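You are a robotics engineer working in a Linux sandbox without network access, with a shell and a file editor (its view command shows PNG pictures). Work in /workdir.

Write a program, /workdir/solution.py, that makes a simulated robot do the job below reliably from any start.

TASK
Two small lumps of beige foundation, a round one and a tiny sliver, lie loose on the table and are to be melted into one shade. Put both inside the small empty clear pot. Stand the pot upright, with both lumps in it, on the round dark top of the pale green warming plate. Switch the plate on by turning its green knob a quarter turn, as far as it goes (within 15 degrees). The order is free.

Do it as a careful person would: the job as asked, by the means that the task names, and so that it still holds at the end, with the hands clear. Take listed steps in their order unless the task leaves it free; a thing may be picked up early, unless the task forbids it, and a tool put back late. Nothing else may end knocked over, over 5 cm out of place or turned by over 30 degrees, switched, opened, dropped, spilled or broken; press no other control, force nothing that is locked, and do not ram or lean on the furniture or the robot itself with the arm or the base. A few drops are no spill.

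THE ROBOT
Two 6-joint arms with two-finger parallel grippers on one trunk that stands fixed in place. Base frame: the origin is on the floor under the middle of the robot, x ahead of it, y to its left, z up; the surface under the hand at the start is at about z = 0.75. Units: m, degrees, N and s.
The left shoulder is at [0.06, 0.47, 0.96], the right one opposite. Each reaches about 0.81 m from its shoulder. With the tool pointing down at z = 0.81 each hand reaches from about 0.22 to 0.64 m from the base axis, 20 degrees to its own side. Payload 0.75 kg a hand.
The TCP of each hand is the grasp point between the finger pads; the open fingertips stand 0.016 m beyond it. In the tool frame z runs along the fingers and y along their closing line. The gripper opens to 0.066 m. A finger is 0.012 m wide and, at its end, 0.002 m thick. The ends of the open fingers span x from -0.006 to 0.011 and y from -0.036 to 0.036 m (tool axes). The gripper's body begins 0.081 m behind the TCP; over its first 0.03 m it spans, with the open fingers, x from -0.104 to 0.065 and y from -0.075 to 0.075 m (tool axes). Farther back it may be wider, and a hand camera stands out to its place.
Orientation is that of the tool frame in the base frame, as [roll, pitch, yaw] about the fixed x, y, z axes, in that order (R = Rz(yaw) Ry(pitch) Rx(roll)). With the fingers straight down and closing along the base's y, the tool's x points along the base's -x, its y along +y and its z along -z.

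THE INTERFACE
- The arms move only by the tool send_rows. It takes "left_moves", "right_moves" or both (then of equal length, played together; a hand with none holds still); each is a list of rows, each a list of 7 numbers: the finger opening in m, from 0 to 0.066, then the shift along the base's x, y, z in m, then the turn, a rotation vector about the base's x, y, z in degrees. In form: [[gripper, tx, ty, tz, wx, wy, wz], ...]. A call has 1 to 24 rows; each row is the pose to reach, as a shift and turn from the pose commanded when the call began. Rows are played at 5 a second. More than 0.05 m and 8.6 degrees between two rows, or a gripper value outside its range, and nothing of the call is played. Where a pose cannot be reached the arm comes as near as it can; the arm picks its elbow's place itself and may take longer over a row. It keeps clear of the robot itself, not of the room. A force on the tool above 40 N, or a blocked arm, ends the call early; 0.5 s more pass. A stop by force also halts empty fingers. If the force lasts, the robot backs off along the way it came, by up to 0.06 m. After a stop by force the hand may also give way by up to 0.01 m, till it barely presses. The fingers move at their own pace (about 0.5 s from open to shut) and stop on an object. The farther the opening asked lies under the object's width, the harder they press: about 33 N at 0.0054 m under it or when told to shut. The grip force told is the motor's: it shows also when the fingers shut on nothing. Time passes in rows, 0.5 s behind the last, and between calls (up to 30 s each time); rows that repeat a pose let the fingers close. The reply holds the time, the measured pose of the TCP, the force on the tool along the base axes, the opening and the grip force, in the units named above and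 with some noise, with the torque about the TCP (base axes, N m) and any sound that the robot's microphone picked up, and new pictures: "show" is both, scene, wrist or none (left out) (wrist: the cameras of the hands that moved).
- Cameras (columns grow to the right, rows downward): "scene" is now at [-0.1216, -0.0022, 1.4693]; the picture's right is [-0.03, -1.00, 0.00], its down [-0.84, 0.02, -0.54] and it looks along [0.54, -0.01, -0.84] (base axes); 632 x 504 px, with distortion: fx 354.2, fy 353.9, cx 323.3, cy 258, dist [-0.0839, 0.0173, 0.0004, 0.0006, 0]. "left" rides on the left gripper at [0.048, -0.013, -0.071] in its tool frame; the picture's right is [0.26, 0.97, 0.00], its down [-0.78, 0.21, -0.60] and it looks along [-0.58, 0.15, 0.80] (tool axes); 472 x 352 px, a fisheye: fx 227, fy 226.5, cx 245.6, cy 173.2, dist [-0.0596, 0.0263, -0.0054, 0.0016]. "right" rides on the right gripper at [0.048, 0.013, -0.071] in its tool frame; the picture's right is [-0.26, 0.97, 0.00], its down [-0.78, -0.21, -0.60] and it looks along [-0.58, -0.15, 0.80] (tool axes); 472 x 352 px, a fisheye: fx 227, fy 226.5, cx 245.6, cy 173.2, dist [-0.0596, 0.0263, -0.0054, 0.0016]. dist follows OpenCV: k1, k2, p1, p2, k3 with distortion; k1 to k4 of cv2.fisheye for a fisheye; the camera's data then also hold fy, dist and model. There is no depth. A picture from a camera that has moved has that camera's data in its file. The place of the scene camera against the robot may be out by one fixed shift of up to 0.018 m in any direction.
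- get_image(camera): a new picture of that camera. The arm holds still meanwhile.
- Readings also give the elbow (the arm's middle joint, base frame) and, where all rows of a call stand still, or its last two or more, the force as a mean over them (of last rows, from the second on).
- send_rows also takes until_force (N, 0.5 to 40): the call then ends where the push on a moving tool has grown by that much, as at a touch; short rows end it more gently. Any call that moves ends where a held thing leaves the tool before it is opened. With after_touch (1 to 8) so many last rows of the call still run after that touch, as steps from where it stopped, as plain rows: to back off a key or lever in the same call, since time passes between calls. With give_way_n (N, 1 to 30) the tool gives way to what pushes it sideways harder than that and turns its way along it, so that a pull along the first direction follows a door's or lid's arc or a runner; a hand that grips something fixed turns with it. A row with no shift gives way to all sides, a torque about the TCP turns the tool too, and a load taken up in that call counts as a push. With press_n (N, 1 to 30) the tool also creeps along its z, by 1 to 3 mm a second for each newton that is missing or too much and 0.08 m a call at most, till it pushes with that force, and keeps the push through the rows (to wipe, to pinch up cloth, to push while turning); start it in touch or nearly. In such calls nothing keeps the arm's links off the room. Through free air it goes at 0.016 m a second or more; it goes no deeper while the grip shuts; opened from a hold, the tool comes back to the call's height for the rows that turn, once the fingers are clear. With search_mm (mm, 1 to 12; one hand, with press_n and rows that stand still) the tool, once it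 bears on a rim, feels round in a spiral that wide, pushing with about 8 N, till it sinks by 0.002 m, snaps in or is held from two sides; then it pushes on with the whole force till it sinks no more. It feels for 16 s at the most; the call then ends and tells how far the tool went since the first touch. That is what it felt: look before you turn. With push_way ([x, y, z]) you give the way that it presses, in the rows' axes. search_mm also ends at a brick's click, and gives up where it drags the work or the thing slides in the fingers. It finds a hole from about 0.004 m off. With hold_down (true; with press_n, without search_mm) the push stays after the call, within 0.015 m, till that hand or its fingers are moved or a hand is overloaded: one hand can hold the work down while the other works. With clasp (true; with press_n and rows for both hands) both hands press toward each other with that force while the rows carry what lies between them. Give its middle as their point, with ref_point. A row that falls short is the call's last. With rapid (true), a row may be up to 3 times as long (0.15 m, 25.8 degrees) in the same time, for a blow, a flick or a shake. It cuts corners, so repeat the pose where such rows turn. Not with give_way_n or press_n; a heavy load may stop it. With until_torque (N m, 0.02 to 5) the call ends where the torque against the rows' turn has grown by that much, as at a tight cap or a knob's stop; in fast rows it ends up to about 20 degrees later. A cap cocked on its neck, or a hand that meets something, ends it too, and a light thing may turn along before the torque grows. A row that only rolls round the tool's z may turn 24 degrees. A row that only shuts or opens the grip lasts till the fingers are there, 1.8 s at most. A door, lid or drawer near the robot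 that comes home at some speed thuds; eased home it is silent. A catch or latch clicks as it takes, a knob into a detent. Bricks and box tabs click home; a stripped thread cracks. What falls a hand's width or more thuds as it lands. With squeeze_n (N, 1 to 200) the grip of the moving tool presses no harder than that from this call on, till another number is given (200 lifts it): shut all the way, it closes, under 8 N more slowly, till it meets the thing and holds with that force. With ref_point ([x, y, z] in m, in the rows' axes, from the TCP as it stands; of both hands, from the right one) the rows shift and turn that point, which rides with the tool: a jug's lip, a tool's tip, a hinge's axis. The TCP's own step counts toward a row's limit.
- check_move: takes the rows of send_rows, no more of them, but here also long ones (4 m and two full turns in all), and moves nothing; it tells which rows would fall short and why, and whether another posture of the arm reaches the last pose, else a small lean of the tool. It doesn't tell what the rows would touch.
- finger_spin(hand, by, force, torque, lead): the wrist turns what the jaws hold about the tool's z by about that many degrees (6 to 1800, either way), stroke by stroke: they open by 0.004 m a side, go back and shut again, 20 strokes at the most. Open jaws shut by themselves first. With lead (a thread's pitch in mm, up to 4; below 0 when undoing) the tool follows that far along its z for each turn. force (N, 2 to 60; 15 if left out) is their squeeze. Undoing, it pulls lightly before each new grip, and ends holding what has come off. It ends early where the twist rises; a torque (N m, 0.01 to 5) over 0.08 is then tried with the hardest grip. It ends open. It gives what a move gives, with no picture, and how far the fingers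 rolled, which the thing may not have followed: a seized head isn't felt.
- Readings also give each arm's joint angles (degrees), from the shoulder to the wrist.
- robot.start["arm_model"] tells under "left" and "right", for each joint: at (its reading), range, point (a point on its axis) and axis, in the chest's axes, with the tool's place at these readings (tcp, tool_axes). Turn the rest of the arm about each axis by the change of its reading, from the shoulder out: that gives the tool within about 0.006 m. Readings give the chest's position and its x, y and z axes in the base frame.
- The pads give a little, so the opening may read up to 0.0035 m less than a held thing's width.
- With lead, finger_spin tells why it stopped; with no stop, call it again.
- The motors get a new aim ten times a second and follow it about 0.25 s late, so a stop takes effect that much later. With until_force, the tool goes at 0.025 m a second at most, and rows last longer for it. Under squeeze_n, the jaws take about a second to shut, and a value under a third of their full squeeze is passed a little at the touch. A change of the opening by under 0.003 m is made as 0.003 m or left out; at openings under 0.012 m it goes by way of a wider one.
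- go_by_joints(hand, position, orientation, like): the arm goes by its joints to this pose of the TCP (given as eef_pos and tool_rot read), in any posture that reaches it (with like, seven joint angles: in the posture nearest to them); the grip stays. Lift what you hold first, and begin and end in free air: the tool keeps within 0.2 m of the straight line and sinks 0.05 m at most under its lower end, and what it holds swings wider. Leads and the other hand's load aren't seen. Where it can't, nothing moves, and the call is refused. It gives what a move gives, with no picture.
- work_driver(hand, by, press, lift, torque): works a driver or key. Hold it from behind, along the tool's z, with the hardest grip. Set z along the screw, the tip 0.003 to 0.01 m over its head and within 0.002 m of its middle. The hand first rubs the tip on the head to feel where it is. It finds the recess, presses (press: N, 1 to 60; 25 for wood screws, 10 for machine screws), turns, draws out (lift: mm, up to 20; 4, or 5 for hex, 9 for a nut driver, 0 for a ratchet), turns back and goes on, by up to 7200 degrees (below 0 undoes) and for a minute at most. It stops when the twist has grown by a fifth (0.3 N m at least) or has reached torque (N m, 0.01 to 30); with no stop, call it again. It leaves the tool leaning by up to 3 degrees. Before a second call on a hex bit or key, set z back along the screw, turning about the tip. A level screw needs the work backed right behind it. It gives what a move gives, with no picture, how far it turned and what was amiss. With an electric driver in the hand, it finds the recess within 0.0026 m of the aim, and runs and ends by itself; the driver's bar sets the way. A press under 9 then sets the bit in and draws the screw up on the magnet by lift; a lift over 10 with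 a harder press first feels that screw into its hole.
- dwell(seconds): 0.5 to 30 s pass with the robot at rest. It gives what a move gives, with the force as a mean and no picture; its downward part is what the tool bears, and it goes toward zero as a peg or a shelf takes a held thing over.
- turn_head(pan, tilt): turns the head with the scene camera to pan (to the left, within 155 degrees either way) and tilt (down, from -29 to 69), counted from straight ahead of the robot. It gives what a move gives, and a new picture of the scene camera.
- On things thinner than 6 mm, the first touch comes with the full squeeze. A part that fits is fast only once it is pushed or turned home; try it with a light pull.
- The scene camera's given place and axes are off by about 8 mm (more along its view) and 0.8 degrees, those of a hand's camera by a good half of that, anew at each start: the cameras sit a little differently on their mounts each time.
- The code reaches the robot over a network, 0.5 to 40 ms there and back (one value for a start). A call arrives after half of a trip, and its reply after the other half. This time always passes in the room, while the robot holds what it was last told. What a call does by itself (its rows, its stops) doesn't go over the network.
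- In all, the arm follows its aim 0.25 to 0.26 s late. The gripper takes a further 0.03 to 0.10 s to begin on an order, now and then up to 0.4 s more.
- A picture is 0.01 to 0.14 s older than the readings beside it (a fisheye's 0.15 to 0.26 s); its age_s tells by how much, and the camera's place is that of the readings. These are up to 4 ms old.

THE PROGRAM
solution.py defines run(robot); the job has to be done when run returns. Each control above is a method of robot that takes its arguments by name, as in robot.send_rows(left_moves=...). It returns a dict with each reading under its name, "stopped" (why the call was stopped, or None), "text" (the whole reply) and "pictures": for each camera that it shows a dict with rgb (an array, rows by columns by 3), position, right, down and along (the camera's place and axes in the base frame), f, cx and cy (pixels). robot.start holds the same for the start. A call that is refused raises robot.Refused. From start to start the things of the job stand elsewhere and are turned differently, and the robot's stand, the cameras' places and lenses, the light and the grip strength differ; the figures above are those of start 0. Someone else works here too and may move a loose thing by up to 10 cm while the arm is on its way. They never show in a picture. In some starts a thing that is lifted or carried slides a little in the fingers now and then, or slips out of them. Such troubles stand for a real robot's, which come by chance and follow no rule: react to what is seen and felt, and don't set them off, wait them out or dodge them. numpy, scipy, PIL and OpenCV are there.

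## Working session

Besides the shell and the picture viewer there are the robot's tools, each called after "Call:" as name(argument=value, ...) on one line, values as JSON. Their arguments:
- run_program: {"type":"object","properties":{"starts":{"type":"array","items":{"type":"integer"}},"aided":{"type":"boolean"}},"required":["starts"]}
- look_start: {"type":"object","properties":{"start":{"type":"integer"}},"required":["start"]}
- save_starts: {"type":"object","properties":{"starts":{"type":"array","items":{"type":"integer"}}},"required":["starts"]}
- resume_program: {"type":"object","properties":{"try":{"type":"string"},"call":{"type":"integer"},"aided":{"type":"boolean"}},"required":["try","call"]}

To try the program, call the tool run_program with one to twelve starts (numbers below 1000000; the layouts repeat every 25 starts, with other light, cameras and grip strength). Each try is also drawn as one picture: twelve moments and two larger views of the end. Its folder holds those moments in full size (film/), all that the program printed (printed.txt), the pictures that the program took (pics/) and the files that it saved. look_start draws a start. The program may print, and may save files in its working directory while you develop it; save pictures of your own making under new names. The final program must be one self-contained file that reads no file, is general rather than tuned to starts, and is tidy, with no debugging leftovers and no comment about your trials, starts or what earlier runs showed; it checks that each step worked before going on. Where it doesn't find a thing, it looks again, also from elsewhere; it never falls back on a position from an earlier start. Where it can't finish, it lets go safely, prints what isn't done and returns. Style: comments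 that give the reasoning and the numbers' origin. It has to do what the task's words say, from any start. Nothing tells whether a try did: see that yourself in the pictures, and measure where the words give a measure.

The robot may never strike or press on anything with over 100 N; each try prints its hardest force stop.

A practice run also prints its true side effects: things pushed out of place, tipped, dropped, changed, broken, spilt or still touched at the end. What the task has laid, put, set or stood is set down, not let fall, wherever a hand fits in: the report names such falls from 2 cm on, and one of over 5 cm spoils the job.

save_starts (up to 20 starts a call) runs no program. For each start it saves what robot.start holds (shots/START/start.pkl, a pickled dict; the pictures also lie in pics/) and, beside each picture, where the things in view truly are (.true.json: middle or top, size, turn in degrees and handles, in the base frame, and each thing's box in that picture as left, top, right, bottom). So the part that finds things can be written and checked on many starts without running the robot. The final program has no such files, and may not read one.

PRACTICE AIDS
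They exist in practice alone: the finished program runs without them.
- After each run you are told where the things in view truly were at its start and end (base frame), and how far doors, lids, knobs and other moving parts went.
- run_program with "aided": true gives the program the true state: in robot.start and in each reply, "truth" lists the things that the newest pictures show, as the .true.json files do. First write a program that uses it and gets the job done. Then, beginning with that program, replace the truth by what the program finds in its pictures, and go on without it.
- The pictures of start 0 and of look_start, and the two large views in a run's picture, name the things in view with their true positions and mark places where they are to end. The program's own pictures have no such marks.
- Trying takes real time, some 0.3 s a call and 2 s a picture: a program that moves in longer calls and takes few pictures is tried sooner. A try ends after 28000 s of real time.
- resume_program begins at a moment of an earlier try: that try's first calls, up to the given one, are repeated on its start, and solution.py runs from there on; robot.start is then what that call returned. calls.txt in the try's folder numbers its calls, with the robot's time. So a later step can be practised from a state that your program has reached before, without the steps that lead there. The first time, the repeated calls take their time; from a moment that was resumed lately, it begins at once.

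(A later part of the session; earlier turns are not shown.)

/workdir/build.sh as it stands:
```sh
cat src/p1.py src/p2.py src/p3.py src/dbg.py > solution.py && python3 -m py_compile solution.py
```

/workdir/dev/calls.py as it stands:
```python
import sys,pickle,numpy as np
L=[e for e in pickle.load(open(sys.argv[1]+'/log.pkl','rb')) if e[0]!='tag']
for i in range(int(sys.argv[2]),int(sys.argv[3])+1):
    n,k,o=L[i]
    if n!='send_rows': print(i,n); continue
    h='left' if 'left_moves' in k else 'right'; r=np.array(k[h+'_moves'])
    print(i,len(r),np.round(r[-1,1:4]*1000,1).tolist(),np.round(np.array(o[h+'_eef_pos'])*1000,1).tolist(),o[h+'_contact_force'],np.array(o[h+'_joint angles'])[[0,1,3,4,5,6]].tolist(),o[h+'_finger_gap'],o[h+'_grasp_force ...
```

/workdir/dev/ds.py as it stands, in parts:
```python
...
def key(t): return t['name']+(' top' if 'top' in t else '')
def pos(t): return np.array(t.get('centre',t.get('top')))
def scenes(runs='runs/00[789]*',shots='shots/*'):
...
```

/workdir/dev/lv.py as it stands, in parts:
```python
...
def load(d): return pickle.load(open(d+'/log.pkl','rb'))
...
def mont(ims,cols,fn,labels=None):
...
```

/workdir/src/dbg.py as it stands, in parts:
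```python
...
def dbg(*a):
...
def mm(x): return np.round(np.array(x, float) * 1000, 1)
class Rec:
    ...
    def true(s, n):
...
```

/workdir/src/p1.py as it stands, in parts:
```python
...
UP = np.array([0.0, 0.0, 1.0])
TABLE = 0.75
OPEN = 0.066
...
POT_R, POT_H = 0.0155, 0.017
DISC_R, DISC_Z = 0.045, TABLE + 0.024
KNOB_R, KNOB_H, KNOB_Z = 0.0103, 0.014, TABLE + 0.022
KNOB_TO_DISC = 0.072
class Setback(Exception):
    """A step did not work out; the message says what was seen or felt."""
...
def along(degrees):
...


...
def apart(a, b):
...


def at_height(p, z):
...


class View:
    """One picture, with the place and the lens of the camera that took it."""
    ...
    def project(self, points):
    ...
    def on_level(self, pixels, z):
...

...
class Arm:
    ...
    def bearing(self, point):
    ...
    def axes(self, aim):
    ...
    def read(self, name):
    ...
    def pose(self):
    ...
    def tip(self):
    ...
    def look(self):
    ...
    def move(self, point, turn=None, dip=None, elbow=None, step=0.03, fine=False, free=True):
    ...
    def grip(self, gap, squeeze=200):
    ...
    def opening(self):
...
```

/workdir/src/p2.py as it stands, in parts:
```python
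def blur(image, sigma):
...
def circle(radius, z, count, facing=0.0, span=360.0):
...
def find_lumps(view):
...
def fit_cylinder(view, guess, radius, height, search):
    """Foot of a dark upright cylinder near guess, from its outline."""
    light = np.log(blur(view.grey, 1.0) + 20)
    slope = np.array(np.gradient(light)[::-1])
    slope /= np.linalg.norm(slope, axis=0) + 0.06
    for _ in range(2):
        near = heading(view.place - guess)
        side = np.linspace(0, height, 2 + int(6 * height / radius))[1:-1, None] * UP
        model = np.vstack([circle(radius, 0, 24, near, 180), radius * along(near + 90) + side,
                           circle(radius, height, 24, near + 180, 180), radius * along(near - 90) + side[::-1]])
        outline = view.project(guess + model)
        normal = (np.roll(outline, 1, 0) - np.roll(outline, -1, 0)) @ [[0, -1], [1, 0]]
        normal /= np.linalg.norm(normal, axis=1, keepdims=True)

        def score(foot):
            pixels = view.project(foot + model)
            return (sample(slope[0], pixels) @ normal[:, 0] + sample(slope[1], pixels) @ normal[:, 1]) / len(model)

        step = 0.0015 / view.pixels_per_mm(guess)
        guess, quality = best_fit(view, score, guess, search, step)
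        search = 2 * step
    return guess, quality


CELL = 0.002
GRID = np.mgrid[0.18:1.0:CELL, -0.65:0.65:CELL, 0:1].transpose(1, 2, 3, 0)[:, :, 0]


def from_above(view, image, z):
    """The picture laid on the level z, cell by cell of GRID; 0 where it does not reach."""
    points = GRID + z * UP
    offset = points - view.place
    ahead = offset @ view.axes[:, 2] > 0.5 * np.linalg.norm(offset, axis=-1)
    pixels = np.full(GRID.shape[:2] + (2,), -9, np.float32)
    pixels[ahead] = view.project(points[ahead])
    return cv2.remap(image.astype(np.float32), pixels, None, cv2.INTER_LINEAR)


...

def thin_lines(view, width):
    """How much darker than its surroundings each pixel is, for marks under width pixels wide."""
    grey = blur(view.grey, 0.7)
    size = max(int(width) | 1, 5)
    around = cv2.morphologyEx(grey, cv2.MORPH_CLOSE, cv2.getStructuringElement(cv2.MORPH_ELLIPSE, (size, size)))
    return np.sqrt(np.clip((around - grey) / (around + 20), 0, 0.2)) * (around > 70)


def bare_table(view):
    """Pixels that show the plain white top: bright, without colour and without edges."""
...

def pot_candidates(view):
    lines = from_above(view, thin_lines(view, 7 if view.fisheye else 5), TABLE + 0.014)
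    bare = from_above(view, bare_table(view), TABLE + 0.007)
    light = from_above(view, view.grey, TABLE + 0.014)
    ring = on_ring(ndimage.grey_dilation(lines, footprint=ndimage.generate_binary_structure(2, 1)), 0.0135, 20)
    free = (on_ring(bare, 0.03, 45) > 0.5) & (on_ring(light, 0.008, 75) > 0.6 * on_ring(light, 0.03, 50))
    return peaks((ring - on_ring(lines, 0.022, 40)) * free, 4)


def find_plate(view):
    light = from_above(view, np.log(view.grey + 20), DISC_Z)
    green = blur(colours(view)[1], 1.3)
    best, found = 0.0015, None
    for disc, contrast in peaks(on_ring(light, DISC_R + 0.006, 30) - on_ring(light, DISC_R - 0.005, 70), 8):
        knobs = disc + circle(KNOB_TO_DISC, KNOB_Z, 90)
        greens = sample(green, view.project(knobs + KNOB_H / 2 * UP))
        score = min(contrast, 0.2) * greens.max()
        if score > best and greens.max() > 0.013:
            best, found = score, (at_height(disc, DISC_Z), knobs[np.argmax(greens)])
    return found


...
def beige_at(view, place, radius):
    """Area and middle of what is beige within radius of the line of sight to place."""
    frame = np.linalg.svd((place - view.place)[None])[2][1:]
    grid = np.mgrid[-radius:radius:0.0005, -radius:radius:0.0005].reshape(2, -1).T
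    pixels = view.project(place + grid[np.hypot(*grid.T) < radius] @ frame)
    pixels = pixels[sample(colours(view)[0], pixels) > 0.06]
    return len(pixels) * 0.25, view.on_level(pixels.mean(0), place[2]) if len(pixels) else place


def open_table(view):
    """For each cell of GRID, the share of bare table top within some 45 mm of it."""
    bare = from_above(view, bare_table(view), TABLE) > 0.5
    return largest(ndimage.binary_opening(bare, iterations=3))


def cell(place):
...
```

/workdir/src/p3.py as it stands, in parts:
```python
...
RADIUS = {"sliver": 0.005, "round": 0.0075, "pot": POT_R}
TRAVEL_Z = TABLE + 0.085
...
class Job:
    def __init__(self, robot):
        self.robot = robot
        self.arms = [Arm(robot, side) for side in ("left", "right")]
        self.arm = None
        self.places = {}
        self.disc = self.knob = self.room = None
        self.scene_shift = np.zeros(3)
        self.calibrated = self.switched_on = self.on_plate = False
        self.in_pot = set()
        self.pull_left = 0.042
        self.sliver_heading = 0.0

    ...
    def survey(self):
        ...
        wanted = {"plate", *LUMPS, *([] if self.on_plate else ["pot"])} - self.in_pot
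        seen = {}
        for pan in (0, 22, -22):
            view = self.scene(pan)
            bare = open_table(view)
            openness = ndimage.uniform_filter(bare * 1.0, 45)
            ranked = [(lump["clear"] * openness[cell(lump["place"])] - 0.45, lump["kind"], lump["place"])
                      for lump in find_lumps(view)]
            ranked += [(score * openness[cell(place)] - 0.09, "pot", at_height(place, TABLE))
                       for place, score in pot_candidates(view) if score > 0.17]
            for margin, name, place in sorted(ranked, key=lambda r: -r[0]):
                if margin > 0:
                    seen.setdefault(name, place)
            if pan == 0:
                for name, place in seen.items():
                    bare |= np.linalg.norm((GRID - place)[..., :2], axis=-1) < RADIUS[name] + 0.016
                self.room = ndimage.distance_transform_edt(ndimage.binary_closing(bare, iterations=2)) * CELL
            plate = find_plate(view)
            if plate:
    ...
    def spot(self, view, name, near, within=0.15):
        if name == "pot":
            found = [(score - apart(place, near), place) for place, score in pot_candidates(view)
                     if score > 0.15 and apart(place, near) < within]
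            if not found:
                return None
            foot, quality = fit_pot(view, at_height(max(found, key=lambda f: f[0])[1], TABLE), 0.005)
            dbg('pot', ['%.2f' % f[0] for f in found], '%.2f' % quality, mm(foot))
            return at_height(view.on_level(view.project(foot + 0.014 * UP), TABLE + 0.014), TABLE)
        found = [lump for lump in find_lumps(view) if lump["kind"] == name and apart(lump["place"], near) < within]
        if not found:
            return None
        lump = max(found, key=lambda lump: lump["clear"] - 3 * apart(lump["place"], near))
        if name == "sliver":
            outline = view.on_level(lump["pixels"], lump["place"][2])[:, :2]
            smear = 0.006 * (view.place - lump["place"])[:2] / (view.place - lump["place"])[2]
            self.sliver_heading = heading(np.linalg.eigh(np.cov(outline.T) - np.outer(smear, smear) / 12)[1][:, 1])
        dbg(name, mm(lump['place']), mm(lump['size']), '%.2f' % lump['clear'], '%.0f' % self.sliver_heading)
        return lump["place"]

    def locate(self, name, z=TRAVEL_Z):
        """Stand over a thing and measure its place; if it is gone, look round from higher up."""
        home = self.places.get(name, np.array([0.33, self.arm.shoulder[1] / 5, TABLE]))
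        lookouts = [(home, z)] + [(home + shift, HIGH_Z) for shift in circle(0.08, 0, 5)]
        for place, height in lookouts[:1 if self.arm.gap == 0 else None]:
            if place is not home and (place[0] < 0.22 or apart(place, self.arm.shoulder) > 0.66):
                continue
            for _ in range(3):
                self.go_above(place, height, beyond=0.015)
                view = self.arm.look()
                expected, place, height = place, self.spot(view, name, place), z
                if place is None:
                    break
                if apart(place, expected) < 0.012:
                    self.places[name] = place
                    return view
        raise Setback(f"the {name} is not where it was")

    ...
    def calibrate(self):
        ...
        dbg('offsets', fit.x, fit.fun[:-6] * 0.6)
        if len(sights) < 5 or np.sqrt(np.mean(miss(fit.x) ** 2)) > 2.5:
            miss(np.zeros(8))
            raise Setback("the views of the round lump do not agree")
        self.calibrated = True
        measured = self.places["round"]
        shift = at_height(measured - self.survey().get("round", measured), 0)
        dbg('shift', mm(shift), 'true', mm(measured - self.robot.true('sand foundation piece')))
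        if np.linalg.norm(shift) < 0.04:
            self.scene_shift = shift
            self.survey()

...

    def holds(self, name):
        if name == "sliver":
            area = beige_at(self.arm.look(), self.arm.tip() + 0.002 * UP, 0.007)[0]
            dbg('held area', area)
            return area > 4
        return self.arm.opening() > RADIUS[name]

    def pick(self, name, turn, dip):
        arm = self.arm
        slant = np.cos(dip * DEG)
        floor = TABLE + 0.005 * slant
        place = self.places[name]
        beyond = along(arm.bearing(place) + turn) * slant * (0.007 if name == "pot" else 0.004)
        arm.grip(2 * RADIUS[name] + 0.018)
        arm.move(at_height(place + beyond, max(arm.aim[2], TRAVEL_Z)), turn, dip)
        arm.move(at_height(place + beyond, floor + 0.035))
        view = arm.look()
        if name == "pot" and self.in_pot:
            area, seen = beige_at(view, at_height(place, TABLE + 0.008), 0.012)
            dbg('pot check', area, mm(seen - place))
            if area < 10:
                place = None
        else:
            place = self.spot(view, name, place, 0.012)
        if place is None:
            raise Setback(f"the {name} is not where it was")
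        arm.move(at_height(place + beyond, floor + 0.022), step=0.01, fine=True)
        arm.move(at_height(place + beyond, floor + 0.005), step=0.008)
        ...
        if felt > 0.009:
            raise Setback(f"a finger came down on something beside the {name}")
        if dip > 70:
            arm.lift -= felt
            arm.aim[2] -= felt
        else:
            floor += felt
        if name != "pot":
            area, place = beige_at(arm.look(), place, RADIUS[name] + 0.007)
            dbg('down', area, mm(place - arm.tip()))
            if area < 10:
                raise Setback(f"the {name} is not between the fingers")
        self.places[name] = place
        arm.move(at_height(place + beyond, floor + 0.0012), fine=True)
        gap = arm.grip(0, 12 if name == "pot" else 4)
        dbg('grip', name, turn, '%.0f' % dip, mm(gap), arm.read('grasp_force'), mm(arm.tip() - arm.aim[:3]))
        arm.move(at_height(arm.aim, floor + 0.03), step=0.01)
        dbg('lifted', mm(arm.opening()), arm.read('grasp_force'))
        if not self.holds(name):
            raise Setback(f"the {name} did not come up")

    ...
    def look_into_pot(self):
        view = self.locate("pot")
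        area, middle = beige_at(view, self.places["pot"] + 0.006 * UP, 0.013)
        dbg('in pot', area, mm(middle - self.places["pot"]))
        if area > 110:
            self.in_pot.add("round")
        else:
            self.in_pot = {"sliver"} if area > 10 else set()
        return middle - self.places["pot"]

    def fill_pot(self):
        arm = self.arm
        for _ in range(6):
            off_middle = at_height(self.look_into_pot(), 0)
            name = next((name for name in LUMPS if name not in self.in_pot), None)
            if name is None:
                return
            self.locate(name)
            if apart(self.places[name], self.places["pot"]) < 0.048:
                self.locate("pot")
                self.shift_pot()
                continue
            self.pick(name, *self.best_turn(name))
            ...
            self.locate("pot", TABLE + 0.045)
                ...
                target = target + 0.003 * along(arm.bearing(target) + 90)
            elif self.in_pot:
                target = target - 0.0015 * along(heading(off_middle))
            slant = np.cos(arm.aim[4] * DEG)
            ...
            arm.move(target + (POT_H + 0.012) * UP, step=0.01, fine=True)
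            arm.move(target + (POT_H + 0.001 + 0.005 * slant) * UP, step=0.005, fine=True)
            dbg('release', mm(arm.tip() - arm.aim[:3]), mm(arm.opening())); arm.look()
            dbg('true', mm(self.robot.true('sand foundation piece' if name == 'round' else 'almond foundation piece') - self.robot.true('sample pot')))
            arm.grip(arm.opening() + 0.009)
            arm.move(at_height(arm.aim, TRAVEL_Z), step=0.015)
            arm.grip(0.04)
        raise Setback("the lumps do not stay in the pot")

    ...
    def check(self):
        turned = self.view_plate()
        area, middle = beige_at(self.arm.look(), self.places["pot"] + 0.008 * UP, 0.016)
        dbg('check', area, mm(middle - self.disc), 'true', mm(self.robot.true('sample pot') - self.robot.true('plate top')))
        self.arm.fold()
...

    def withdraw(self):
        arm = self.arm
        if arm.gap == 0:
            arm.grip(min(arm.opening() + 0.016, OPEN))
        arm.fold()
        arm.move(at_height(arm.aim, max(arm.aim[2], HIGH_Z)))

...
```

```bash
cd /workdir && cut -c1-170 runs/010_start0/dbg.txt | head -110
```

```text
[3] survey 0 {'sliver': [271.0, 99.0, 753.0], 'round': [291.0, 18.0, 756.0], 'pot': [366.0, 196.0, 750.0], 'plate': [[774.0, 228.0, 774.0], [703.0, 216.0, 772.0]]}
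[5] round [291.8  25.2 756. ] [14.2 15.2] 1.00 0
[8] cam [-1.2  -0.3   2.08] [-0.07  0.37  0.12 -0.39]
[23] offsets [-0.64  0.37 -1.56 -0.64  0.09 -0.9  -5.27 -7.82] [-0.72  0.05  0.43 -0.21 -0.23 -0.21  0.39  0.1  -0.25  0.17  0.36  0.01 -0.61  0.52]
[25] survey 0 {'sliver': [271.0, 99.0, 753.0], 'round': [291.0, 18.0, 756.0], 'pot': [366.0, 198.0, 750.0], 'plate': [[774.0, 228.0, 774.0], [703.0, 216.0, 772.0]]}
[25] shift [-4.1 -0.8  0. ] true [-2.5 -2.6  0. ]
[27] survey 0 {'sliver': [268.0, 99.0, 753.0], 'round': [286.0, 17.0, 756.0], 'pot': [362.0, 196.0, 750.0], 'plate': [[768.0, 228.0, 774.0], [697.0, 216.0, 772.0]]}
[30] knob [ 1.2 -6.8 -0.8] 0.69 0.036 disc [-3.1 -4.5  4.7] 0.57 68.1
[30] turned -1 0.0 -108.0 [769. 229. 774.]
[32] knob [-2.4 -8.5  3.7] 0.54 0.033 disc [-1.9 -6.7  3. ] 0.55 72.6
[32] turned -3 0.0 -108.0 [769. 229. 774.]
[35] knob grip 32.0 2 0.0 e 32 dip 51 [-0.  -0.3 -0.6]
[40] knob [-1.1 -8.4  0.7] 0.68 0.031 disc [-3.6 -6.7  3.4] 0.61 69.5
[40] turned 30 29.3 -108.0 [768. 228. 774.]
[42] knob [-2.4 -8.7  4.1] 0.53 0.039 disc [-1.5 -6.6  3.1] 0.53 72.9
[42] turned 24 29.3 -108.0 [768. 228. 774.]
[48] knob grip 32.0 2 0.0 e 32 dip 51 [-0.2  0.3 -1.7]
[53] knob [ 0.1 -8.   1.9] 0.67 0.038 disc [-1.8 -7.3  5.3] 0.59 69.1
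[53] turned 64 61.9 -108.0 [767. 227. 774.]
[55] knob [-3.2 -8.7  5.4] 0.52 0.037 disc [-1.1 -7.5  3.7] 0.56 73.1
[55] turned 54 61.9 -108.0 [767. 227. 774.]
[59] knob grip 32.0 2 0.0 e 32 dip 51 [0.5 0.4 0.5]
[64] knob [-0.1 -7.4  1.2] 0.67 0.038 disc [-2.9 -5.7  4.7] 0.59 69.0
[64] turned 93 90.0 -109.0 [767. 225. 774.]
[66] knob [ 0.1 -7.7 -0.8] 0.55 0.038 disc [-3.6 -6.9  3.7] 0.49 68.0
[66] turned 99 90.0 -109.0 [767. 225. 774.]
[70] knob grip 14.0 2 0.0 e 32 dip 58 [ 0.1 -0.   0.5]
[75] knob [ 0.6 -8.6  2.6] 0.67 0.039 disc [-2.6 -6.3  6.8] 0.57 68.6
[75] turned 95 90.0 -110.0 [768. 225. 774.]
[77] knob [-0.1 -8.3  0.6] 0.60 0.037 disc [-3.2 -6.2  4.6] 0.56 68.7
[77] turned 97 90.0 -110.0 [768. 225. 774.]
[83] knob grip 6 6 6.6 e 32 dip 58 [ 0.7 -0.2  0.9]
[88] knob [-1.4 -7.4  1.1] 0.67 0.039 disc [-3.6 -6.4  3.9] 0.58 69.5
[88] turned 93 89.5 -110.0 [761. 227. 774.]
[92] pot ['0.10', '0.18'] 0.23 [362.9 194.6 750.9]
[92] in pot 0.0 [0. 0. 6.]
[94] sliver [267.2  97.4 753. ] [4.  8.8] 1.00 178
[99] sliver [267.2  97.6 753. ] [3.9 9.6] 1.00 178
[109] touch [756.1 754.5 753.5 752.5 750.8 750.6 750.6 750.5]
[111] down 34.0 [ 0.3 -2.6  3. ]
[114] grip sliver 60 90 1.0 5.0 [-0.2  0.  -0.4]
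[115] lifted 1.0 4.6
[116] held area 1.0
[116] SETBACK the sliver did not come up
[122] survey -22 {'round': [260.0, 115.0, 756.0], 'pot': [362.0, 196.0, 750.0], 'plate': [[760.0, 226.0, 774.0], [688.0, 218.0, 772.0]]}
[124] pot ['0.09', '0.18'] 0.23 [363.7 194.2 749. ]
[124] in pot 0.0 [0. 0. 6.]
[126] sliver [262.7 114.  753. ] [ 8.2 14.2] 1.00 84
[128] sliver [263.7 114.7 753. ] [ 8.1 14.2] 1.00 85
[133] sliver [264.9 116.  753. ] [ 8.3 14.3] 1.00 84
[140] touch [754.2 753.7 751.3 750.3 749.9 749.9]
[142] down 106.0 [-0.  -3.1  3. ]
[144] grip sliver -30 90 0.5 3.7 [ 0.3 -0.3  0.2]
[145] lifted 0.0 1.2
[146] held area 4.25
[149] pot ['0.21'] 0.28 [362.6 194.9 751.5]
[152] release [-0.3  0.5  0.1] 0.0
[153] true [0. 0. 8.]
[158] pot ['0.06'] 0.11 [441.5 247.4 743.3]
[160] pot ['0.15'] 0.09 [440.7 241.2 756.4]
[160] in pot 109.5 [-8.9  0.5  6. ]
[162] round [289.8  18.7 756. ] [15.  16.8] 0.81 84
[164] round [286.8  16.7 756. ] [14.7 15.7] 1.00 84
[169] round [286.8  18.  756. ] [15.2 16.6] 1.00 84
[178] touch [755.3 755.1 751.3 751.  750.2 750.3]
[180] down 219.0 [-0.  -1.3  6. ]
[182] grip round -10 90 12.3 3.0 [ 0.8 -1.   0.6]
[183] lifted 9.4 3.9
[186] pot ['0.19'] 0.14 [437.2 242.4 758.7]
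[189] release [-0.5  0.2 -0.5] 9.4
[190] true [76. 48. 13.]
[195] pot ['0.15'] 0.12 [439.6 240.4 761.6]
[195] in pot 186.0 [-2.4  3.4  6. ]
[430] SETBACK there is no room to move the pot to
[433] survey 0 {'pot': [364.0, 196.0, 750.0], 'plate': [[762.0, 226.0, 774.0], [690.0, 218.0, 772.0]]}
[438] pot ['0.20'] 0.21 [361.4 197.3 746.8]
[440] pot ['0.15'] 0.22 [363.1 195.  748.7]
[440] in pot 89.0 [ 3.  -3.6  6. ]
[453] SETBACK the round is not where it was
```

```bash
cd /workdir && cat > dev/cv.py <<'E'
"""cv.py RUN calls [cols] [crop]: pictures by call number"""
import sys,pickle,cv2,numpy as np
sys.path.insert(0,'/workdir/dev')
from lv import mont
L=[e for e in pickle.load(open(sys.argv[1]+'/log.pkl','rb')) if e[0]!='tag']
ims=[];lab=[]
for i in eval(sys.argv[2]):
    while not L[i][2].get('pictures'): i+=1
    c,p=list(L[i][2]['pictures'].items())[0]; im=p['rgb']
    if c=='scene': im=cv2.resize(im[140:340,140:408],(472,352),interpolation=cv2.INTER_CUBIC)
    if len(sys.argv)>4: im=cv2.resize(im[50:200,170:330],None,fx=2,fy=2,interpolation=cv2.INTER_CUBIC)
    ims.append(im.copy()); lab.append(i)
mont(ims,int(sys.argv[3]) if len(sys.argv)>3 else 4,'dev/v.png',lab)
E
python3 dev/cv.py runs/010_start0 "[99,110,116,133,141,146,149,153,158,180,190,440]" 6 1; python3 dev/calls.py runs/010_start0 113 118;python3 dev/calls.py runs/010_start0 181 185
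```

```text
113 4 [-0.1, 0.1, 0.1] [274.2, 100.7, 764.6] [1.5, -0.6, -1.4] [60.5, 33.9, 100.9, -1.8, 46.1, 59.8] 0.0278 0.0 
114 3 [0.0, 0.0, 0.0] [273.1, 100.9, 764.9] [0.8, -3.0, -0.7] [60.5, 33.9, 100.9, -1.5, 46.2, 59.6] 0.001 5.0 
115 8 [0.1, 0.4, 29.2] [274.4, 100.6, 793.1] [0.7, -1.2, -0.5] [60.5, 30.4, 100.4, -1.7, 50.1, 59.7] 0.001 4.6 
116 get_image
117 3 [0.0, 0.0, 0.0] [274.2, 101.0, 793.2] [-1.1, 1.1, -2.3] [60.5, 30.4, 100.4, -1.7, 50.3, 59.7] 0.017 0.0 
118 9 [0.1, 1.5, 95.8] [274.1, 100.6, 890.5] [-5.7, 8.6, -1.9] [60.6, 20.3, 95.4, -1.6, 65.2, 59.6] 0.017 0.0 
181 6 [-0.0, -0.8, 1.2] [291.0, 18.2, 765.3] [-7.6, 13.9, 0.3] [63.4, 46.0, 76.4, -1.6, 58.5, -9.7] 0.033 0.1 
182 3 [0.0, 0.0, 0.0] [292.2, 17.7, 765.4] [0.9, -1.9, 0.6] [63.4, 46.0, 76.4, -1.7, 58.3, -9.6] 0.0123 3.0 
183 8 [0.1, 0.5, 28.9] [292.3, 16.5, 794.6] [0.9, -1.9, 0.3] [63.5, 43.1, 75.6, -1.7, 62.0, -9.8] 0.0094 3.9 
184 7 [-0.2, 0.5, 14.9] [293.2, 17.0, 811.6] [3.4, -6.5, 2.1] [63.4, 41.3, 75.4, -1.7, 63.7, -9.8] 0.0094 3.5 
185 15 [169.4, 219.5, -1.8] [458.6, 235.2, 808.1] [-4.0, 2.4, -0.8] [31.1, 34.0, 89.9, -1.7, 57.1, 0.3] 0.0094 3.4 
```

View /workdir/dev/v.png

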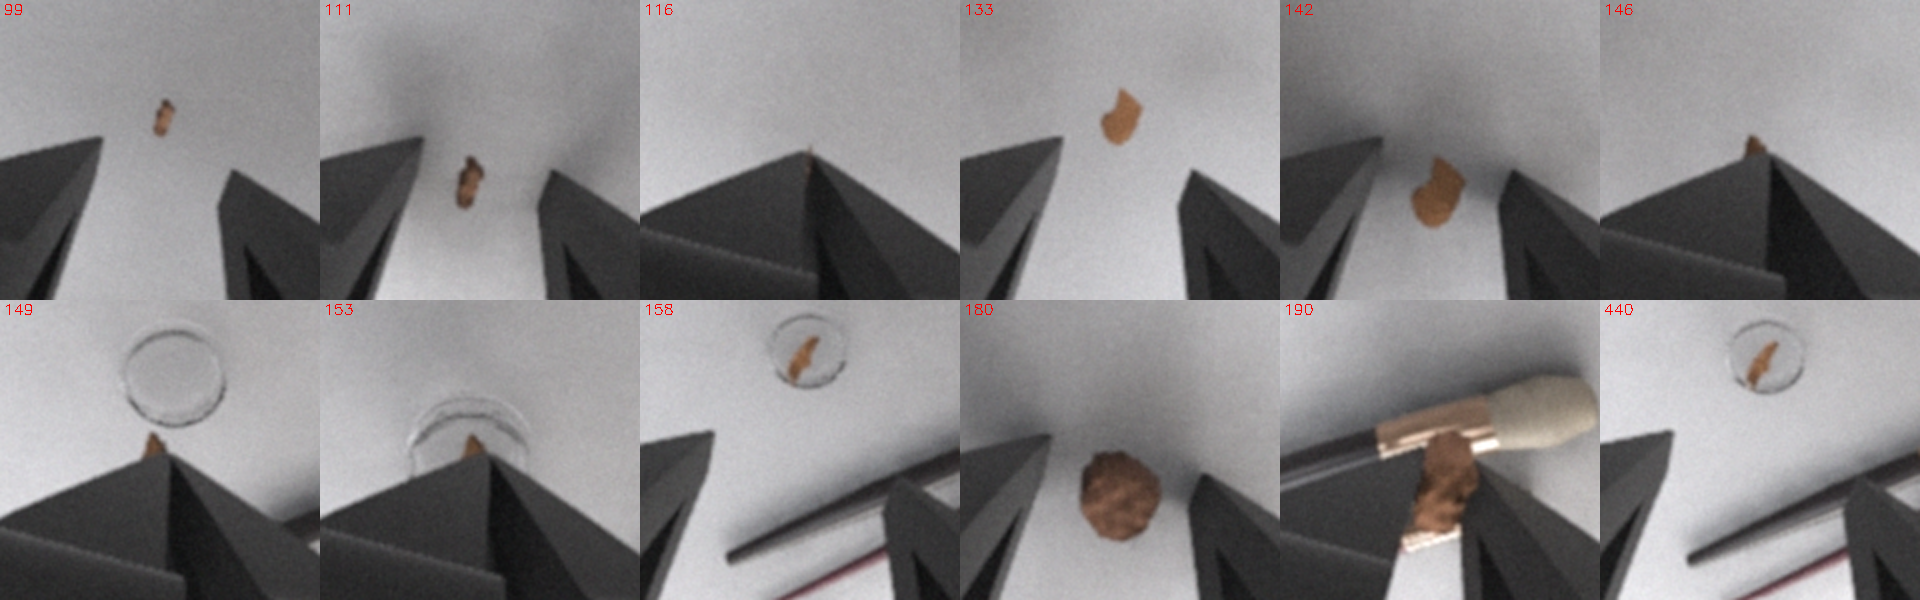

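```bash
cd /workdir && python3 - <<'E'
s=open('src/p2.py').read()
a=s.index('def from_above'); b=s.index('def thin_lines')
s=s[:a]+'''def from_above(view, image, points):
    """The picture's values at a grid of points; 0 where it does not reach."""
    offset = points - view.place
    ahead = offset @ view.axes[:, 2] > 0.5 * np.linalg.norm(offset, axis=-1)
    pixels = np.full(points.shape[:2] + (2,), -9, np.float32)
    pixels[ahead] = view.project(points[ahead])
    return cv2.remap(image.astype(np.float32), pixels, None, cv2.INTER_LINEAR)


def on_ring(plan, cells):
    """For each cell of a plan, its values at 32 points on a circle of that many cells round it."""
    return np.array([np.roll(plan, np.round(p[:2]).astype(int), (0, 1)) for p in circle(cells, 0, 32)])


def peaks(plan, points, count):
    tops = (plan == ndimage.maximum_filter(plan, 21)) & (plan > 0)
    return sorted(zip(plan[tops], points[tops]), key=lambda top: -top[0])[:count]


'''+s[b:]
a=s.index('def pot_candidates'); b=s.index('def find_plate')
s=s[:a]+'''def find_rims(view, grid):
    points, step = grid + 0.014 * UP, grid[1, 0, 0] - grid[0, 0, 0]
    half = 0.0028 if view.fisheye else 0.0045
    light = np.log(from_above(view, blur(view.grey, 0.9 if view.fisheye else 0.4), points) + 20)
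    inner, rim, outer = (on_ring(light, (0.0128 + d) / step) for d in (-half, 0, half))
    beside = np.minimum(inner, outer)
    glassy = (beside > np.log(0.5 * np.percentile(view.grey, 80) + 20)) & (beside - rim < 0.6)
    return peaks((np.clip((beside - rim) / 0.05, -0.3, 1) * glassy).mean(0), grid + TABLE * UP * 0, 4)


'''+s[b:]
s=s.replace("grid + TABLE * UP * 0","grid")
s=s.replace("GRID = np.mgrid[0.18:1.0:CELL, -0.65:0.65:CELL, 0:1].transpose(1, 2, 3, 0)[:, :, 0]",'''

def table_grid(x, y):
    return np.stack(np.broadcast_arrays(x[:, None], y, TABLE), -1)


GRID = table_grid(np.arange(0.18, 1.0, CELL), np.arange(-0.65, 0.65, CELL))''')
s=s.replace("light = from_above(view, np.log(view.grey + 20), DISC_Z)","points = GRID + (DISC_Z - TABLE) * UP\n    light = from_above(view, np.log(view.grey + 20), points)\n    edge = np.percentile(on_ring(light, (DISC_R + 0.006) / CELL) - on_ring(light, (DISC_R - 0.005) / CELL), 25, axis=0)")
s=s.replace("for disc, contrast in peaks(on_ring(light, DISC_R + 0.006, 30) - on_ring(light, DISC_R - 0.005, 70), 8):","for contrast, disc in peaks(edge, points, 8):")
s=s.replace("disc + circle(KNOB_TO_DISC, KNOB_Z, 90)","disc + circle(KNOB_TO_DISC, KNOB_Z - DISC_Z, 90)").replace("(at_height(disc, DISC_Z), knobs","(disc, knobs")
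s=s.replace("from_above(view, bare_table(view), TABLE)","from_above(view, bare_table(view), GRID)")
open('src/p2.py','w').write(s)
E
cat >> dev/ds.py <<'E'
def wrists(runs):
    out=[]
    for d in sorted(glob.glob(runs)):
        L=pickle.load(open(d+'/log.pkl','rb')); c=-1
        for i,(n,k,o) in enumerate(L):
            if n!='tag': c+=1
            if n=='get_image' and k['camera']!='scene':
                p=dict(o['pictures'][k['camera']])
                if i+1<len(L) and L[i+1][0]=='tag' and L[i+1][2][0]=='view':
                    t=L[i+1][2]; p.update(position=t[1],right=t[2][:,0],down=t[2][:,1],along=t[2][:,2],tcp=t[3],tool=t[4],gap=t[5])
                out.append(('%s:%s:%d'%(d[5:8],d[14:],c),p,{key(t):pos(t) for t in o.get('truth') or []},{key(t):t for t in o.get('truth') or []}))
    return out
E
cat > dev/e3.py <<'E'
from ds import *
exec(open('src/p1.py').read()+open('src/p2.py').read())
R=[];bad=0
for name,p,T in scenes():
    v=View(p); F=find_rims(v,GRID); t=T['sample pot']
    R.append((max([q for q,c in F if apart(c,t)<0.035],default=0),max([q for q,c in F if apart(c,t)>0.035],default=0),name))
    pl=find_plate(v)
    if ':' in name and (not pl or apart(pl[1],T['warming plate knob'])>0.035): print('plate bad',name)
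print('scene lowest true',['%.2f %.2f %s'%r for r in sorted(R)[:5]],'highest false',['%.2f %.2f %s'%r for r in sorted(R,key=lambda r:-r[1])[:5]])
R=[]
for name,p,T,_ in wrists('runs/00[78]*')+wrists('runs/010*')[::2]:
    v=View(p)
    if 'sample pot' not in T: continue
    t=T['sample pot']; d=v.place-t
    if np.hypot(*d[:2])>d[2]*0.8: continue
    g=np.arange(-.16,.16,.001); F=find_rims(v,table_grid(t[0]+g,t[1]+g))
    R.append((max([q for q,c in F if apart(c,t)<0.022],default=0),max([q for q,c in F if apart(c,t)>0.035],default=0),name))
print(len(R),'wrist lowest true',['%.2f %.2f %s'%r for r in sorted(R)[:24]],'highest false',['%.2f %.2f %s'%r for r in sorted(R,key=lambda r:-r[1])[:5]],np.median([r[0] for r in R]))
E
python3 dev/e3.py
```

```text
scene lowest true ['0.00 0.74 1', '0.60 0.42 20', '0.61 0.49 008:3', '0.66 0.58 21', '0.67 0.57 12'] highest false ['0.00 0.74 1', '0.88 0.70 8', '0.68 0.67 17', '0.98 0.65 7', '0.76 0.63 3']
94 wrist lowest true ['0.00 0.08 008:23:23', '0.00 0.12 008:3:11', '0.00 0.14 010:3:21', '0.18 0.12 008:3:6', '0.27 0.17 008:23:19', '0.38 0.09 008:3:35', '0.43 0.12 010:0:153', '0.44 0.13 008:17:23', '0.47 0.13 008:3:23', '0.48 0.12 010:3:120', '0.50 0.10 008:17:31', '0.51 0.23 010:0:160', '0.60 0.15 010:0:190', '0.60 0.24 010:0:435', '0.62 0.13 008:3:19', '0.63 0.22 010:3:404', '0.64 0.11 010:3:8', '0.65 0.19 010:0:440', '0.67 0.31 010:3:791', '0.68 0.13 010:3:592', '0.69 0.26 010:3:787', '0.69 0.12 008:17:19', '0.69 0.22 010:3:502', '0.73 0.24 010:3:737'] highest false ['0.67 0.31 010:3:791', '0.80 0.30 010:3:881', '0.84 0.30 010:3:931', '0.88 0.29 010:3:922', '0.86 0.29 010:3:225'] 0.7893174588680267
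```

```bash
cd /workdir && cat > dev/e3.py <<'E'
from ds import *
exec(open('src/p1.py').read()+open('src/p2.py').read())
R=[];E=[]
for name,p,T in scenes():
    v=View(p); O=ndimage.uniform_filter(open_table(v)*1.0,45); F=[(q*min(O[cell(c)]/0.6,1),c) for q,c in find_rims(v,GRID)]; t=T['sample pot']
    f=max([(q,*c[:2]) for q,c in F if apart(c,t)>0.045],default=(0,0,0))
    R.append((max([q for q,c in F if apart(c,t)<0.045],default=0),*f,name))
    pl=find_plate(v); r=min(find_lumps(v),key=lambda l:apart(l['place'],T['sand foundation piece']))['place']-T['sand foundation piece']
    if pl and 'warming plate knob' in T: E.append((np.linalg.norm(r[:2])*1000,apart(pl[1]-r,T['warming plate knob'])*1000,name))
print('scene lowest true',['%.2f %.2f(%.2f %.2f) %s'%r for r in sorted(R)[:5]],'highest false',['%.2f %.2f(%.2f %.2f) %s'%r for r in sorted(R,key=lambda r:-r[1])[:5]])
print(['%.0f %.0f %s'%e for e in sorted(E)[-8:]],['%.0f %.0f %s'%e for e in sorted(E,key=lambda e:e[1])[-6:]])
E
python3 dev/e3.py; grep -n "knob grip\|turned\|SETB" runs/010_start3/dbg.txt | cut -c1-100 | head -40; sed -n '/in pot/,$p' runs/010_start3/dbg.txt | head -42 | cut -c1-120
```

```text
scene lowest true ['0.60 0.18(0.45 0.30) 20', '0.61 0.21(0.49 0.25) 008:3', '0.66 0.27(0.44 0.27) 21', '0.67 0.26(0.44 0.25) 12', '0.68 0.30(0.48 0.26) 17'] highest false ['0.94 0.37(0.52 0.11) 009:0', '0.90 0.37(0.44 0.27) 0', '0.98 0.34(0.49 0.25) 7', '0.77 0.34(0.53 0.12) 11', '0.93 0.33(0.43 0.27) 008:15']
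['19 3 008:9', '20 1 22', '22 1 008:22', '24 4 008:22', '24 13 14', '26 312 5', '30 9 21', '40 9 1'] ['6 19 008:23', '6 20 3', '8 20 23', '6 20 008:3', '16 307 20', '26 312 5']
9:[30] turned 6 0.0 -179.0 [819. 229. 774.]
11:[32] turned 12 0.0 -179.0 [819. 229. 774.]
12:[38] knob grip 6 6 32.4 e 32 dip 34 [-1.  -1.1 -2.1]
14:[43] turned 8 0.8 -174.0 [793. 240. 774.]
16:[45] turned 14 0.8 -174.0 [793. 240. 774.]
17:[51] knob grip 27.0 2 0.0 e 32 dip 40 [ 0.9 -0.4  2. ]
19:[56] turned 27 19.4 -174.0 [793. 240. 774.]
21:[58] turned 30 19.4 -174.0 [793. 240. 774.]
22:[60] knob grip 27.0 2 0.0 e 32 dip 41 [ 0.1 -0.7  0.6]
24:[65] turned 49 43.2 -173.0 [792. 241. 774.]
26:[67] turned 51 43.2 -173.0 [792. 241. 774.]
27:[71] knob grip 27.0 2 0.0 e 32 dip 41 [0.6 0.5 0.2]
29:[76] turned 75 68.1 -174.0 [791. 241. 774.]
31:[78] turned 71 68.1 -174.0 [791. 241. 774.]
32:[83] knob grip 26.97976212378515 2 0.0 e 32 dip 41 [ 0.4 -0.6  0.4]
34:[88] turned 91 90.0 -175.0 [788. 243. 774.]
36:[90] turned 93 90.0 -175.0 [788. 243. 774.]
37:[96] knob grip 6 6 14.3 e 32 dip 50 [1.1 0.7 0.3]
39:[101] turned 93 90.0 -174.0 [776. 250. 774.]
112:[354] SETBACK the lumps do not stay in the pot
186:[634] SETBACK the lumps do not stay in the pot
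268:[967] SETBACK the lumps do not stay in the pot
[105] in pot 0.0 [0. 0. 6.]
[107] sliver [314.3  91.2 753. ] [3.9 9.7] 1.00 175
[112] sliver [313.1  92.3 753. ] [ 3.9 10.2] 1.00 175
[118] touch [755.  753.  752.1 751.9 751.9]
[120] down 37.5 [-0.4 -1.1  2.9]
[122] grip sliver 50 90 0.9 4.9 [-0.5 -0.5 -0.3]
[123] lifted 0.9 5.2
[124] held area 23.25
[127] pot ['0.34'] 0.31 [254.9  69.2 751. ]
[131] release [ 0.8  0.3 -0.2] 0.7
[132] true [ 3.  2. 12.]
[137] pot ['0.27'] 0.30 [255.6  69.1 749.6]
[137] in pot 0.0 [0. 0. 6.]
[139] sliver [261.3  54.4 753. ] [ 3.1 12. ] 0.93 -135
[141] sliver [265.9  55.  753. ] [ 3.6 11.8] 0.86 46
[143] pot ['0.26'] 0.30 [255.6  69.1 750.4]
[145] shift pot [330.  70. 750.]
[149] pot ['0.34'] 0.30 [254.8  69.6 751.3]
[158] touch [754.5 754.5 752.6 750.  750.  750.  750. ]
[163] grip pot 0 90 29.9 9.9 [ 0.7 -0.8 -0.1]
[164] lifted 29.9 9.7
[174] touch [760.9 760.9 756.6 756.5 756.2 752.2 751.6 751.5 751.3]
[175] set down 1.3 [-2.3  3.7  1.1] 29.9 [-56.05  53.69  72.44   4.2   56.2   -0.5 ]
[179] pot ['0.21'] 0.28 [328.3  74.7 751.1]
[179] in pot 0.0 [0. 0. 6.]
[181] sliver [345.8  61.6 753. ] [ 4.5 13.9] 0.90 53
[183] sliver [339.6  61.9 753. ] [ 3.3 11.9] 0.91 51
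[185] pot ['0.22'] 0.29 [327.5  75.6 751.1]
[187] shift pot [330. 120. 750.]
[191] pot ['0.33'] 0.30 [328.1  75.6 751.3]
[200] touch [755.5 754.4 752.5 752.  750.2 750.2 750.2 750.2]
[203] grip pot 0 90 29.9 9.8 [-0.3  0.3  0.4]
[204] lifted 29.9 9.2
[216] touch [762.8 762.  759.6 759.  756.5 755.2 755.1 752.5 751.6 751.2 751.2]
[217] set down 1.2 [-2.3  3.7  1.2] 29.9 [-52.34  47.64  84.51   4.    50.1   -0.1 ]
[221] pot ['0.22'] 0.29 [329.  124.3 750.2]
[221] in pot 0.0 [0. 0. 6.]
[223] sliver [343.5 115.8 753. ] [ 3.6 12.6] 0.95 56
[225] sliver [342.1 111.5 753. ] [ 3.4 10.9] 0.84 59
[227] pot ['0.26'] 0.30 [329.4 124.5 750.4]
[229] shift pot [330. 170. 750.]
[233] pot ['0.34'] 0.31 [328.  123.8 751. ]
```

```bash
cd /workdir && python3 dev/cv.py runs/010_start3 "[120,124,127,132,137,141,149,179,191,233,32,43]" 6 1; python3 dev/calls.py runs/010_start3 131 136
```

```text
131 4 [-0.0, -0.2, 0.2] [269.5, 72.5, 782.2] [1.7, -2.4, 0.1] [63.7, 34.9, 94.5, -4.2, 51.5, 0.4] 0.0007 4.6 
132 get_image
133 3 [0.0, 0.0, 0.0] [269.2, 72.2, 782.0] [3.9, -8.0, -1.1] [63.7, 34.9, 94.6, -4.1, 51.4, 0.4] 0.0095 0.0 
134 10 [0.8, 1.3, 67.6] [271.0, 72.3, 850.8] [-3.1, 6.3, 0.0] [63.6, 27.5, 92.1, -4.0, 61.1, 0.1] 0.0095 0.1 
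135 3 [0.0, 0.0, 0.0] [271.1, 72.1, 850.9] [-3.0, 6.2, -0.3] [63.6, 27.5, 92.1, -4.0, 61.1, 0.1] 0.0396 0.0 
136 6 [4.0, -14.8, 0.3] [273.8, 57.5, 849.0] [0.5, -3.9, 1.0] [64.2, 30.3, 87.7, -4.1, 63.0, 0.6] 0.0396 0.1 
```

View /workdir/dev/v.png

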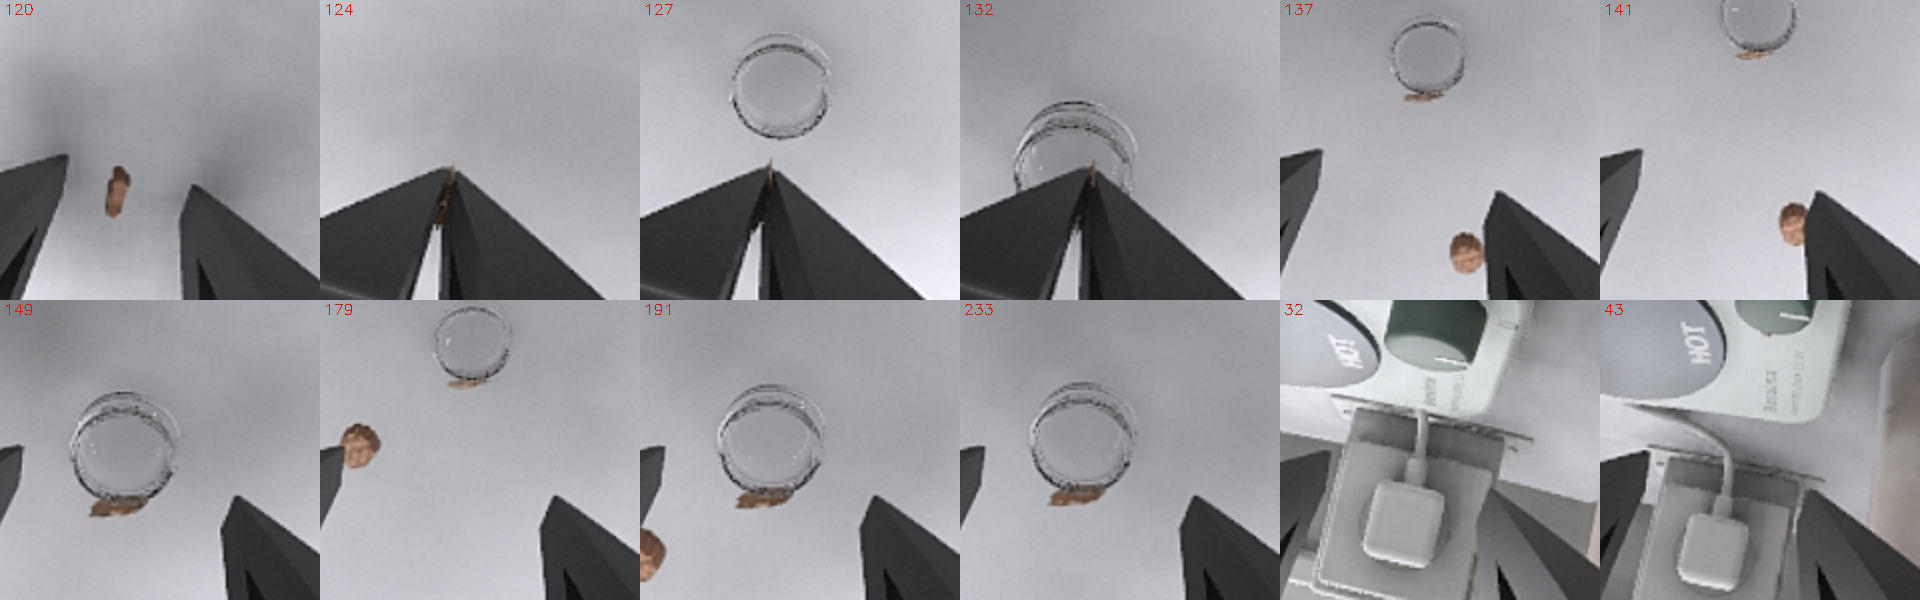

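```bash
cd /workdir && python3 - <<'E'
s=open('src/p3.py').read()
def rep(a,b,n=1):
    global s
    assert s.count(a)>=1,a
    s=s.replace(a,b)
rep('''            ranked += [(score * openness[cell(place)] - 0.09, "pot", at_height(place, TABLE))
                       for place, score in pot_candidates(view) if score > 0.17]
''','''            ranked += [(score * min(openness[cell(place)] / 0.6, 1) - 0.42, "pot", place)
                       for score, place in find_rims(view, GRID)]
''')
rep('''            found = [(score - apart(place, near), place) for place, score in pot_candidates(view)
                     if score > 0.15 and apart(place, near) < within]
''','''            span = np.arange(-within - 0.02, within + 0.02, 0.001)
            found = [(score, place) for score, place in find_rims(view, table_grid(near[0] + span, near[1] + span))
                     if apart(place, near) < within and score > (0.25 if apart(place, near) < 0.008 else 0.42)]
''')
rep("lookouts[:1 if self.arm.gap == 0 else None]","lookouts[:1 if self.held else None]")
rep("        self.in_pot = set()\n        self.pull","        self.in_pot = set()\n        self.held = None\n        self.pull")
rep("if np.linalg.norm(shift) < 0.04:","if np.linalg.norm(shift) < 0.06:")
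a=s.index("    def holds("); b=s.index("    def pick(")
s=s[:a]+s[b:]
rep('''            area, place = beige_at(arm.look(), place, RADIUS[name] + 0.007)
            dbg('down', area, mm(place - arm.tip()))
''','''            area, outline = beige_at(arm.look(), place, RADIUS[name] + 0.007)
''')
rep('''                raise Setback(f"the {name} is not between the fingers")
''','''                raise Setback(f"the {name} is not between the fingers")
            place, width = outline.mean(0), 4 * np.std(outline @ arm.pose()[1][:, 1])
            dbg('down', area, mm(place - arm.tip()), mm(width))
''')
rep('''        gap = arm.grip(0, 12 if name == "pot" else 4)
''','''        self.held = name
        gap = arm.grip(0, 12) if name == "pot" else arm.grip(max(0.8 * width - 0.002, 0.001), 1.5)
        dbg(mm(gap), arm.read('grasp_force')); gap = arm.grip(arm.gap, 12 if name == 'pot' else 1.5)
''')
rep('''        if not self.holds(name):
''','''        if arm.opening() < POT_R if name == "pot" else beige_at(arm.look(), place, 0.005)[0] > 10:
''')
rep("dbg('pot check', area, mm(seen - place))","dbg('pot check', area)")
rep('''        area, middle = beige_at(view, self.places["pot"] + 0.006 * UP, 0.013)
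''','''        area, outline = beige_at(view, self.places["pot"] + 0.007 * UP, 0.0125)
        middle = outline.mean(0) if area else self.places["pot"]
''')
rep('''        area, middle = beige_at(self.arm.look(), self.places["pot"] + 0.008 * UP, 0.016)
''','''        area, outline = beige_at(self.arm.look(), self.places["pot"] + 0.008 * UP, 0.016)
        middle = outline.mean(0) if area else self.places["pot"]
''')
rep('''            if name == "sliver":
                target = target + 0.003 * along(arm.bearing(target) + 90)
            elif self.in_pot:
''','''            if self.in_pot:
''')
rep('''(POT_H + 0.001 + 0.005 * slant)''','''(POT_H + (-0.005 if name == "sliver" and not self.in_pot else 0.001) + 0.005 * slant)''')
rep('''            arm.grip(arm.opening() + 0.009)
            arm.move(at_height(arm.aim, TRAVEL_Z), step=0.015)
''','''            arm.grip(arm.opening() + 0.0065)
            self.held = None
            nm = 'sand foundation piece' if name == 'round' else 'almond foundation piece'
            arm.look(); dbg('true', mm(self.robot.true(nm) - self.robot.true('sample pot')))
            self.robot.dwell(seconds=2)
            arm.look(); dbg('true', mm(self.robot.true(nm) - self.robot.true('sample pot')))
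            arm.move(at_height(arm.aim, TABLE + 0.04), step=0.015)
            arm.look(); dbg('true', mm(self.robot.true(nm) - self.robot.true('sample pot')))
''')
rep('''        if arm.gap == 0:
            arm.grip(min(arm.opening() + 0.016, OPEN))
''','''        if self.held or arm.gap == 0:
            arm.grip(min(arm.opening() + 0.016, OPEN))
            self.held = None
''')
rep("for _ in range(6):\n            off_middle","for _ in range(4):\n            off_middle")
rep("    for _ in range(3):\n        try:","    for _ in range(2):\n        try:")
open('src/p3.py','w').write(s)
s=open('src/p2.py').read()
rep("view.on_level(pixels.mean(0), place[2]) if len(pixels) else place","view.on_level(pixels, place[2]) if len(pixels) else None")
open('src/p2.py','w').write(s)
E
sh build.sh
```

```text
(no output)
```

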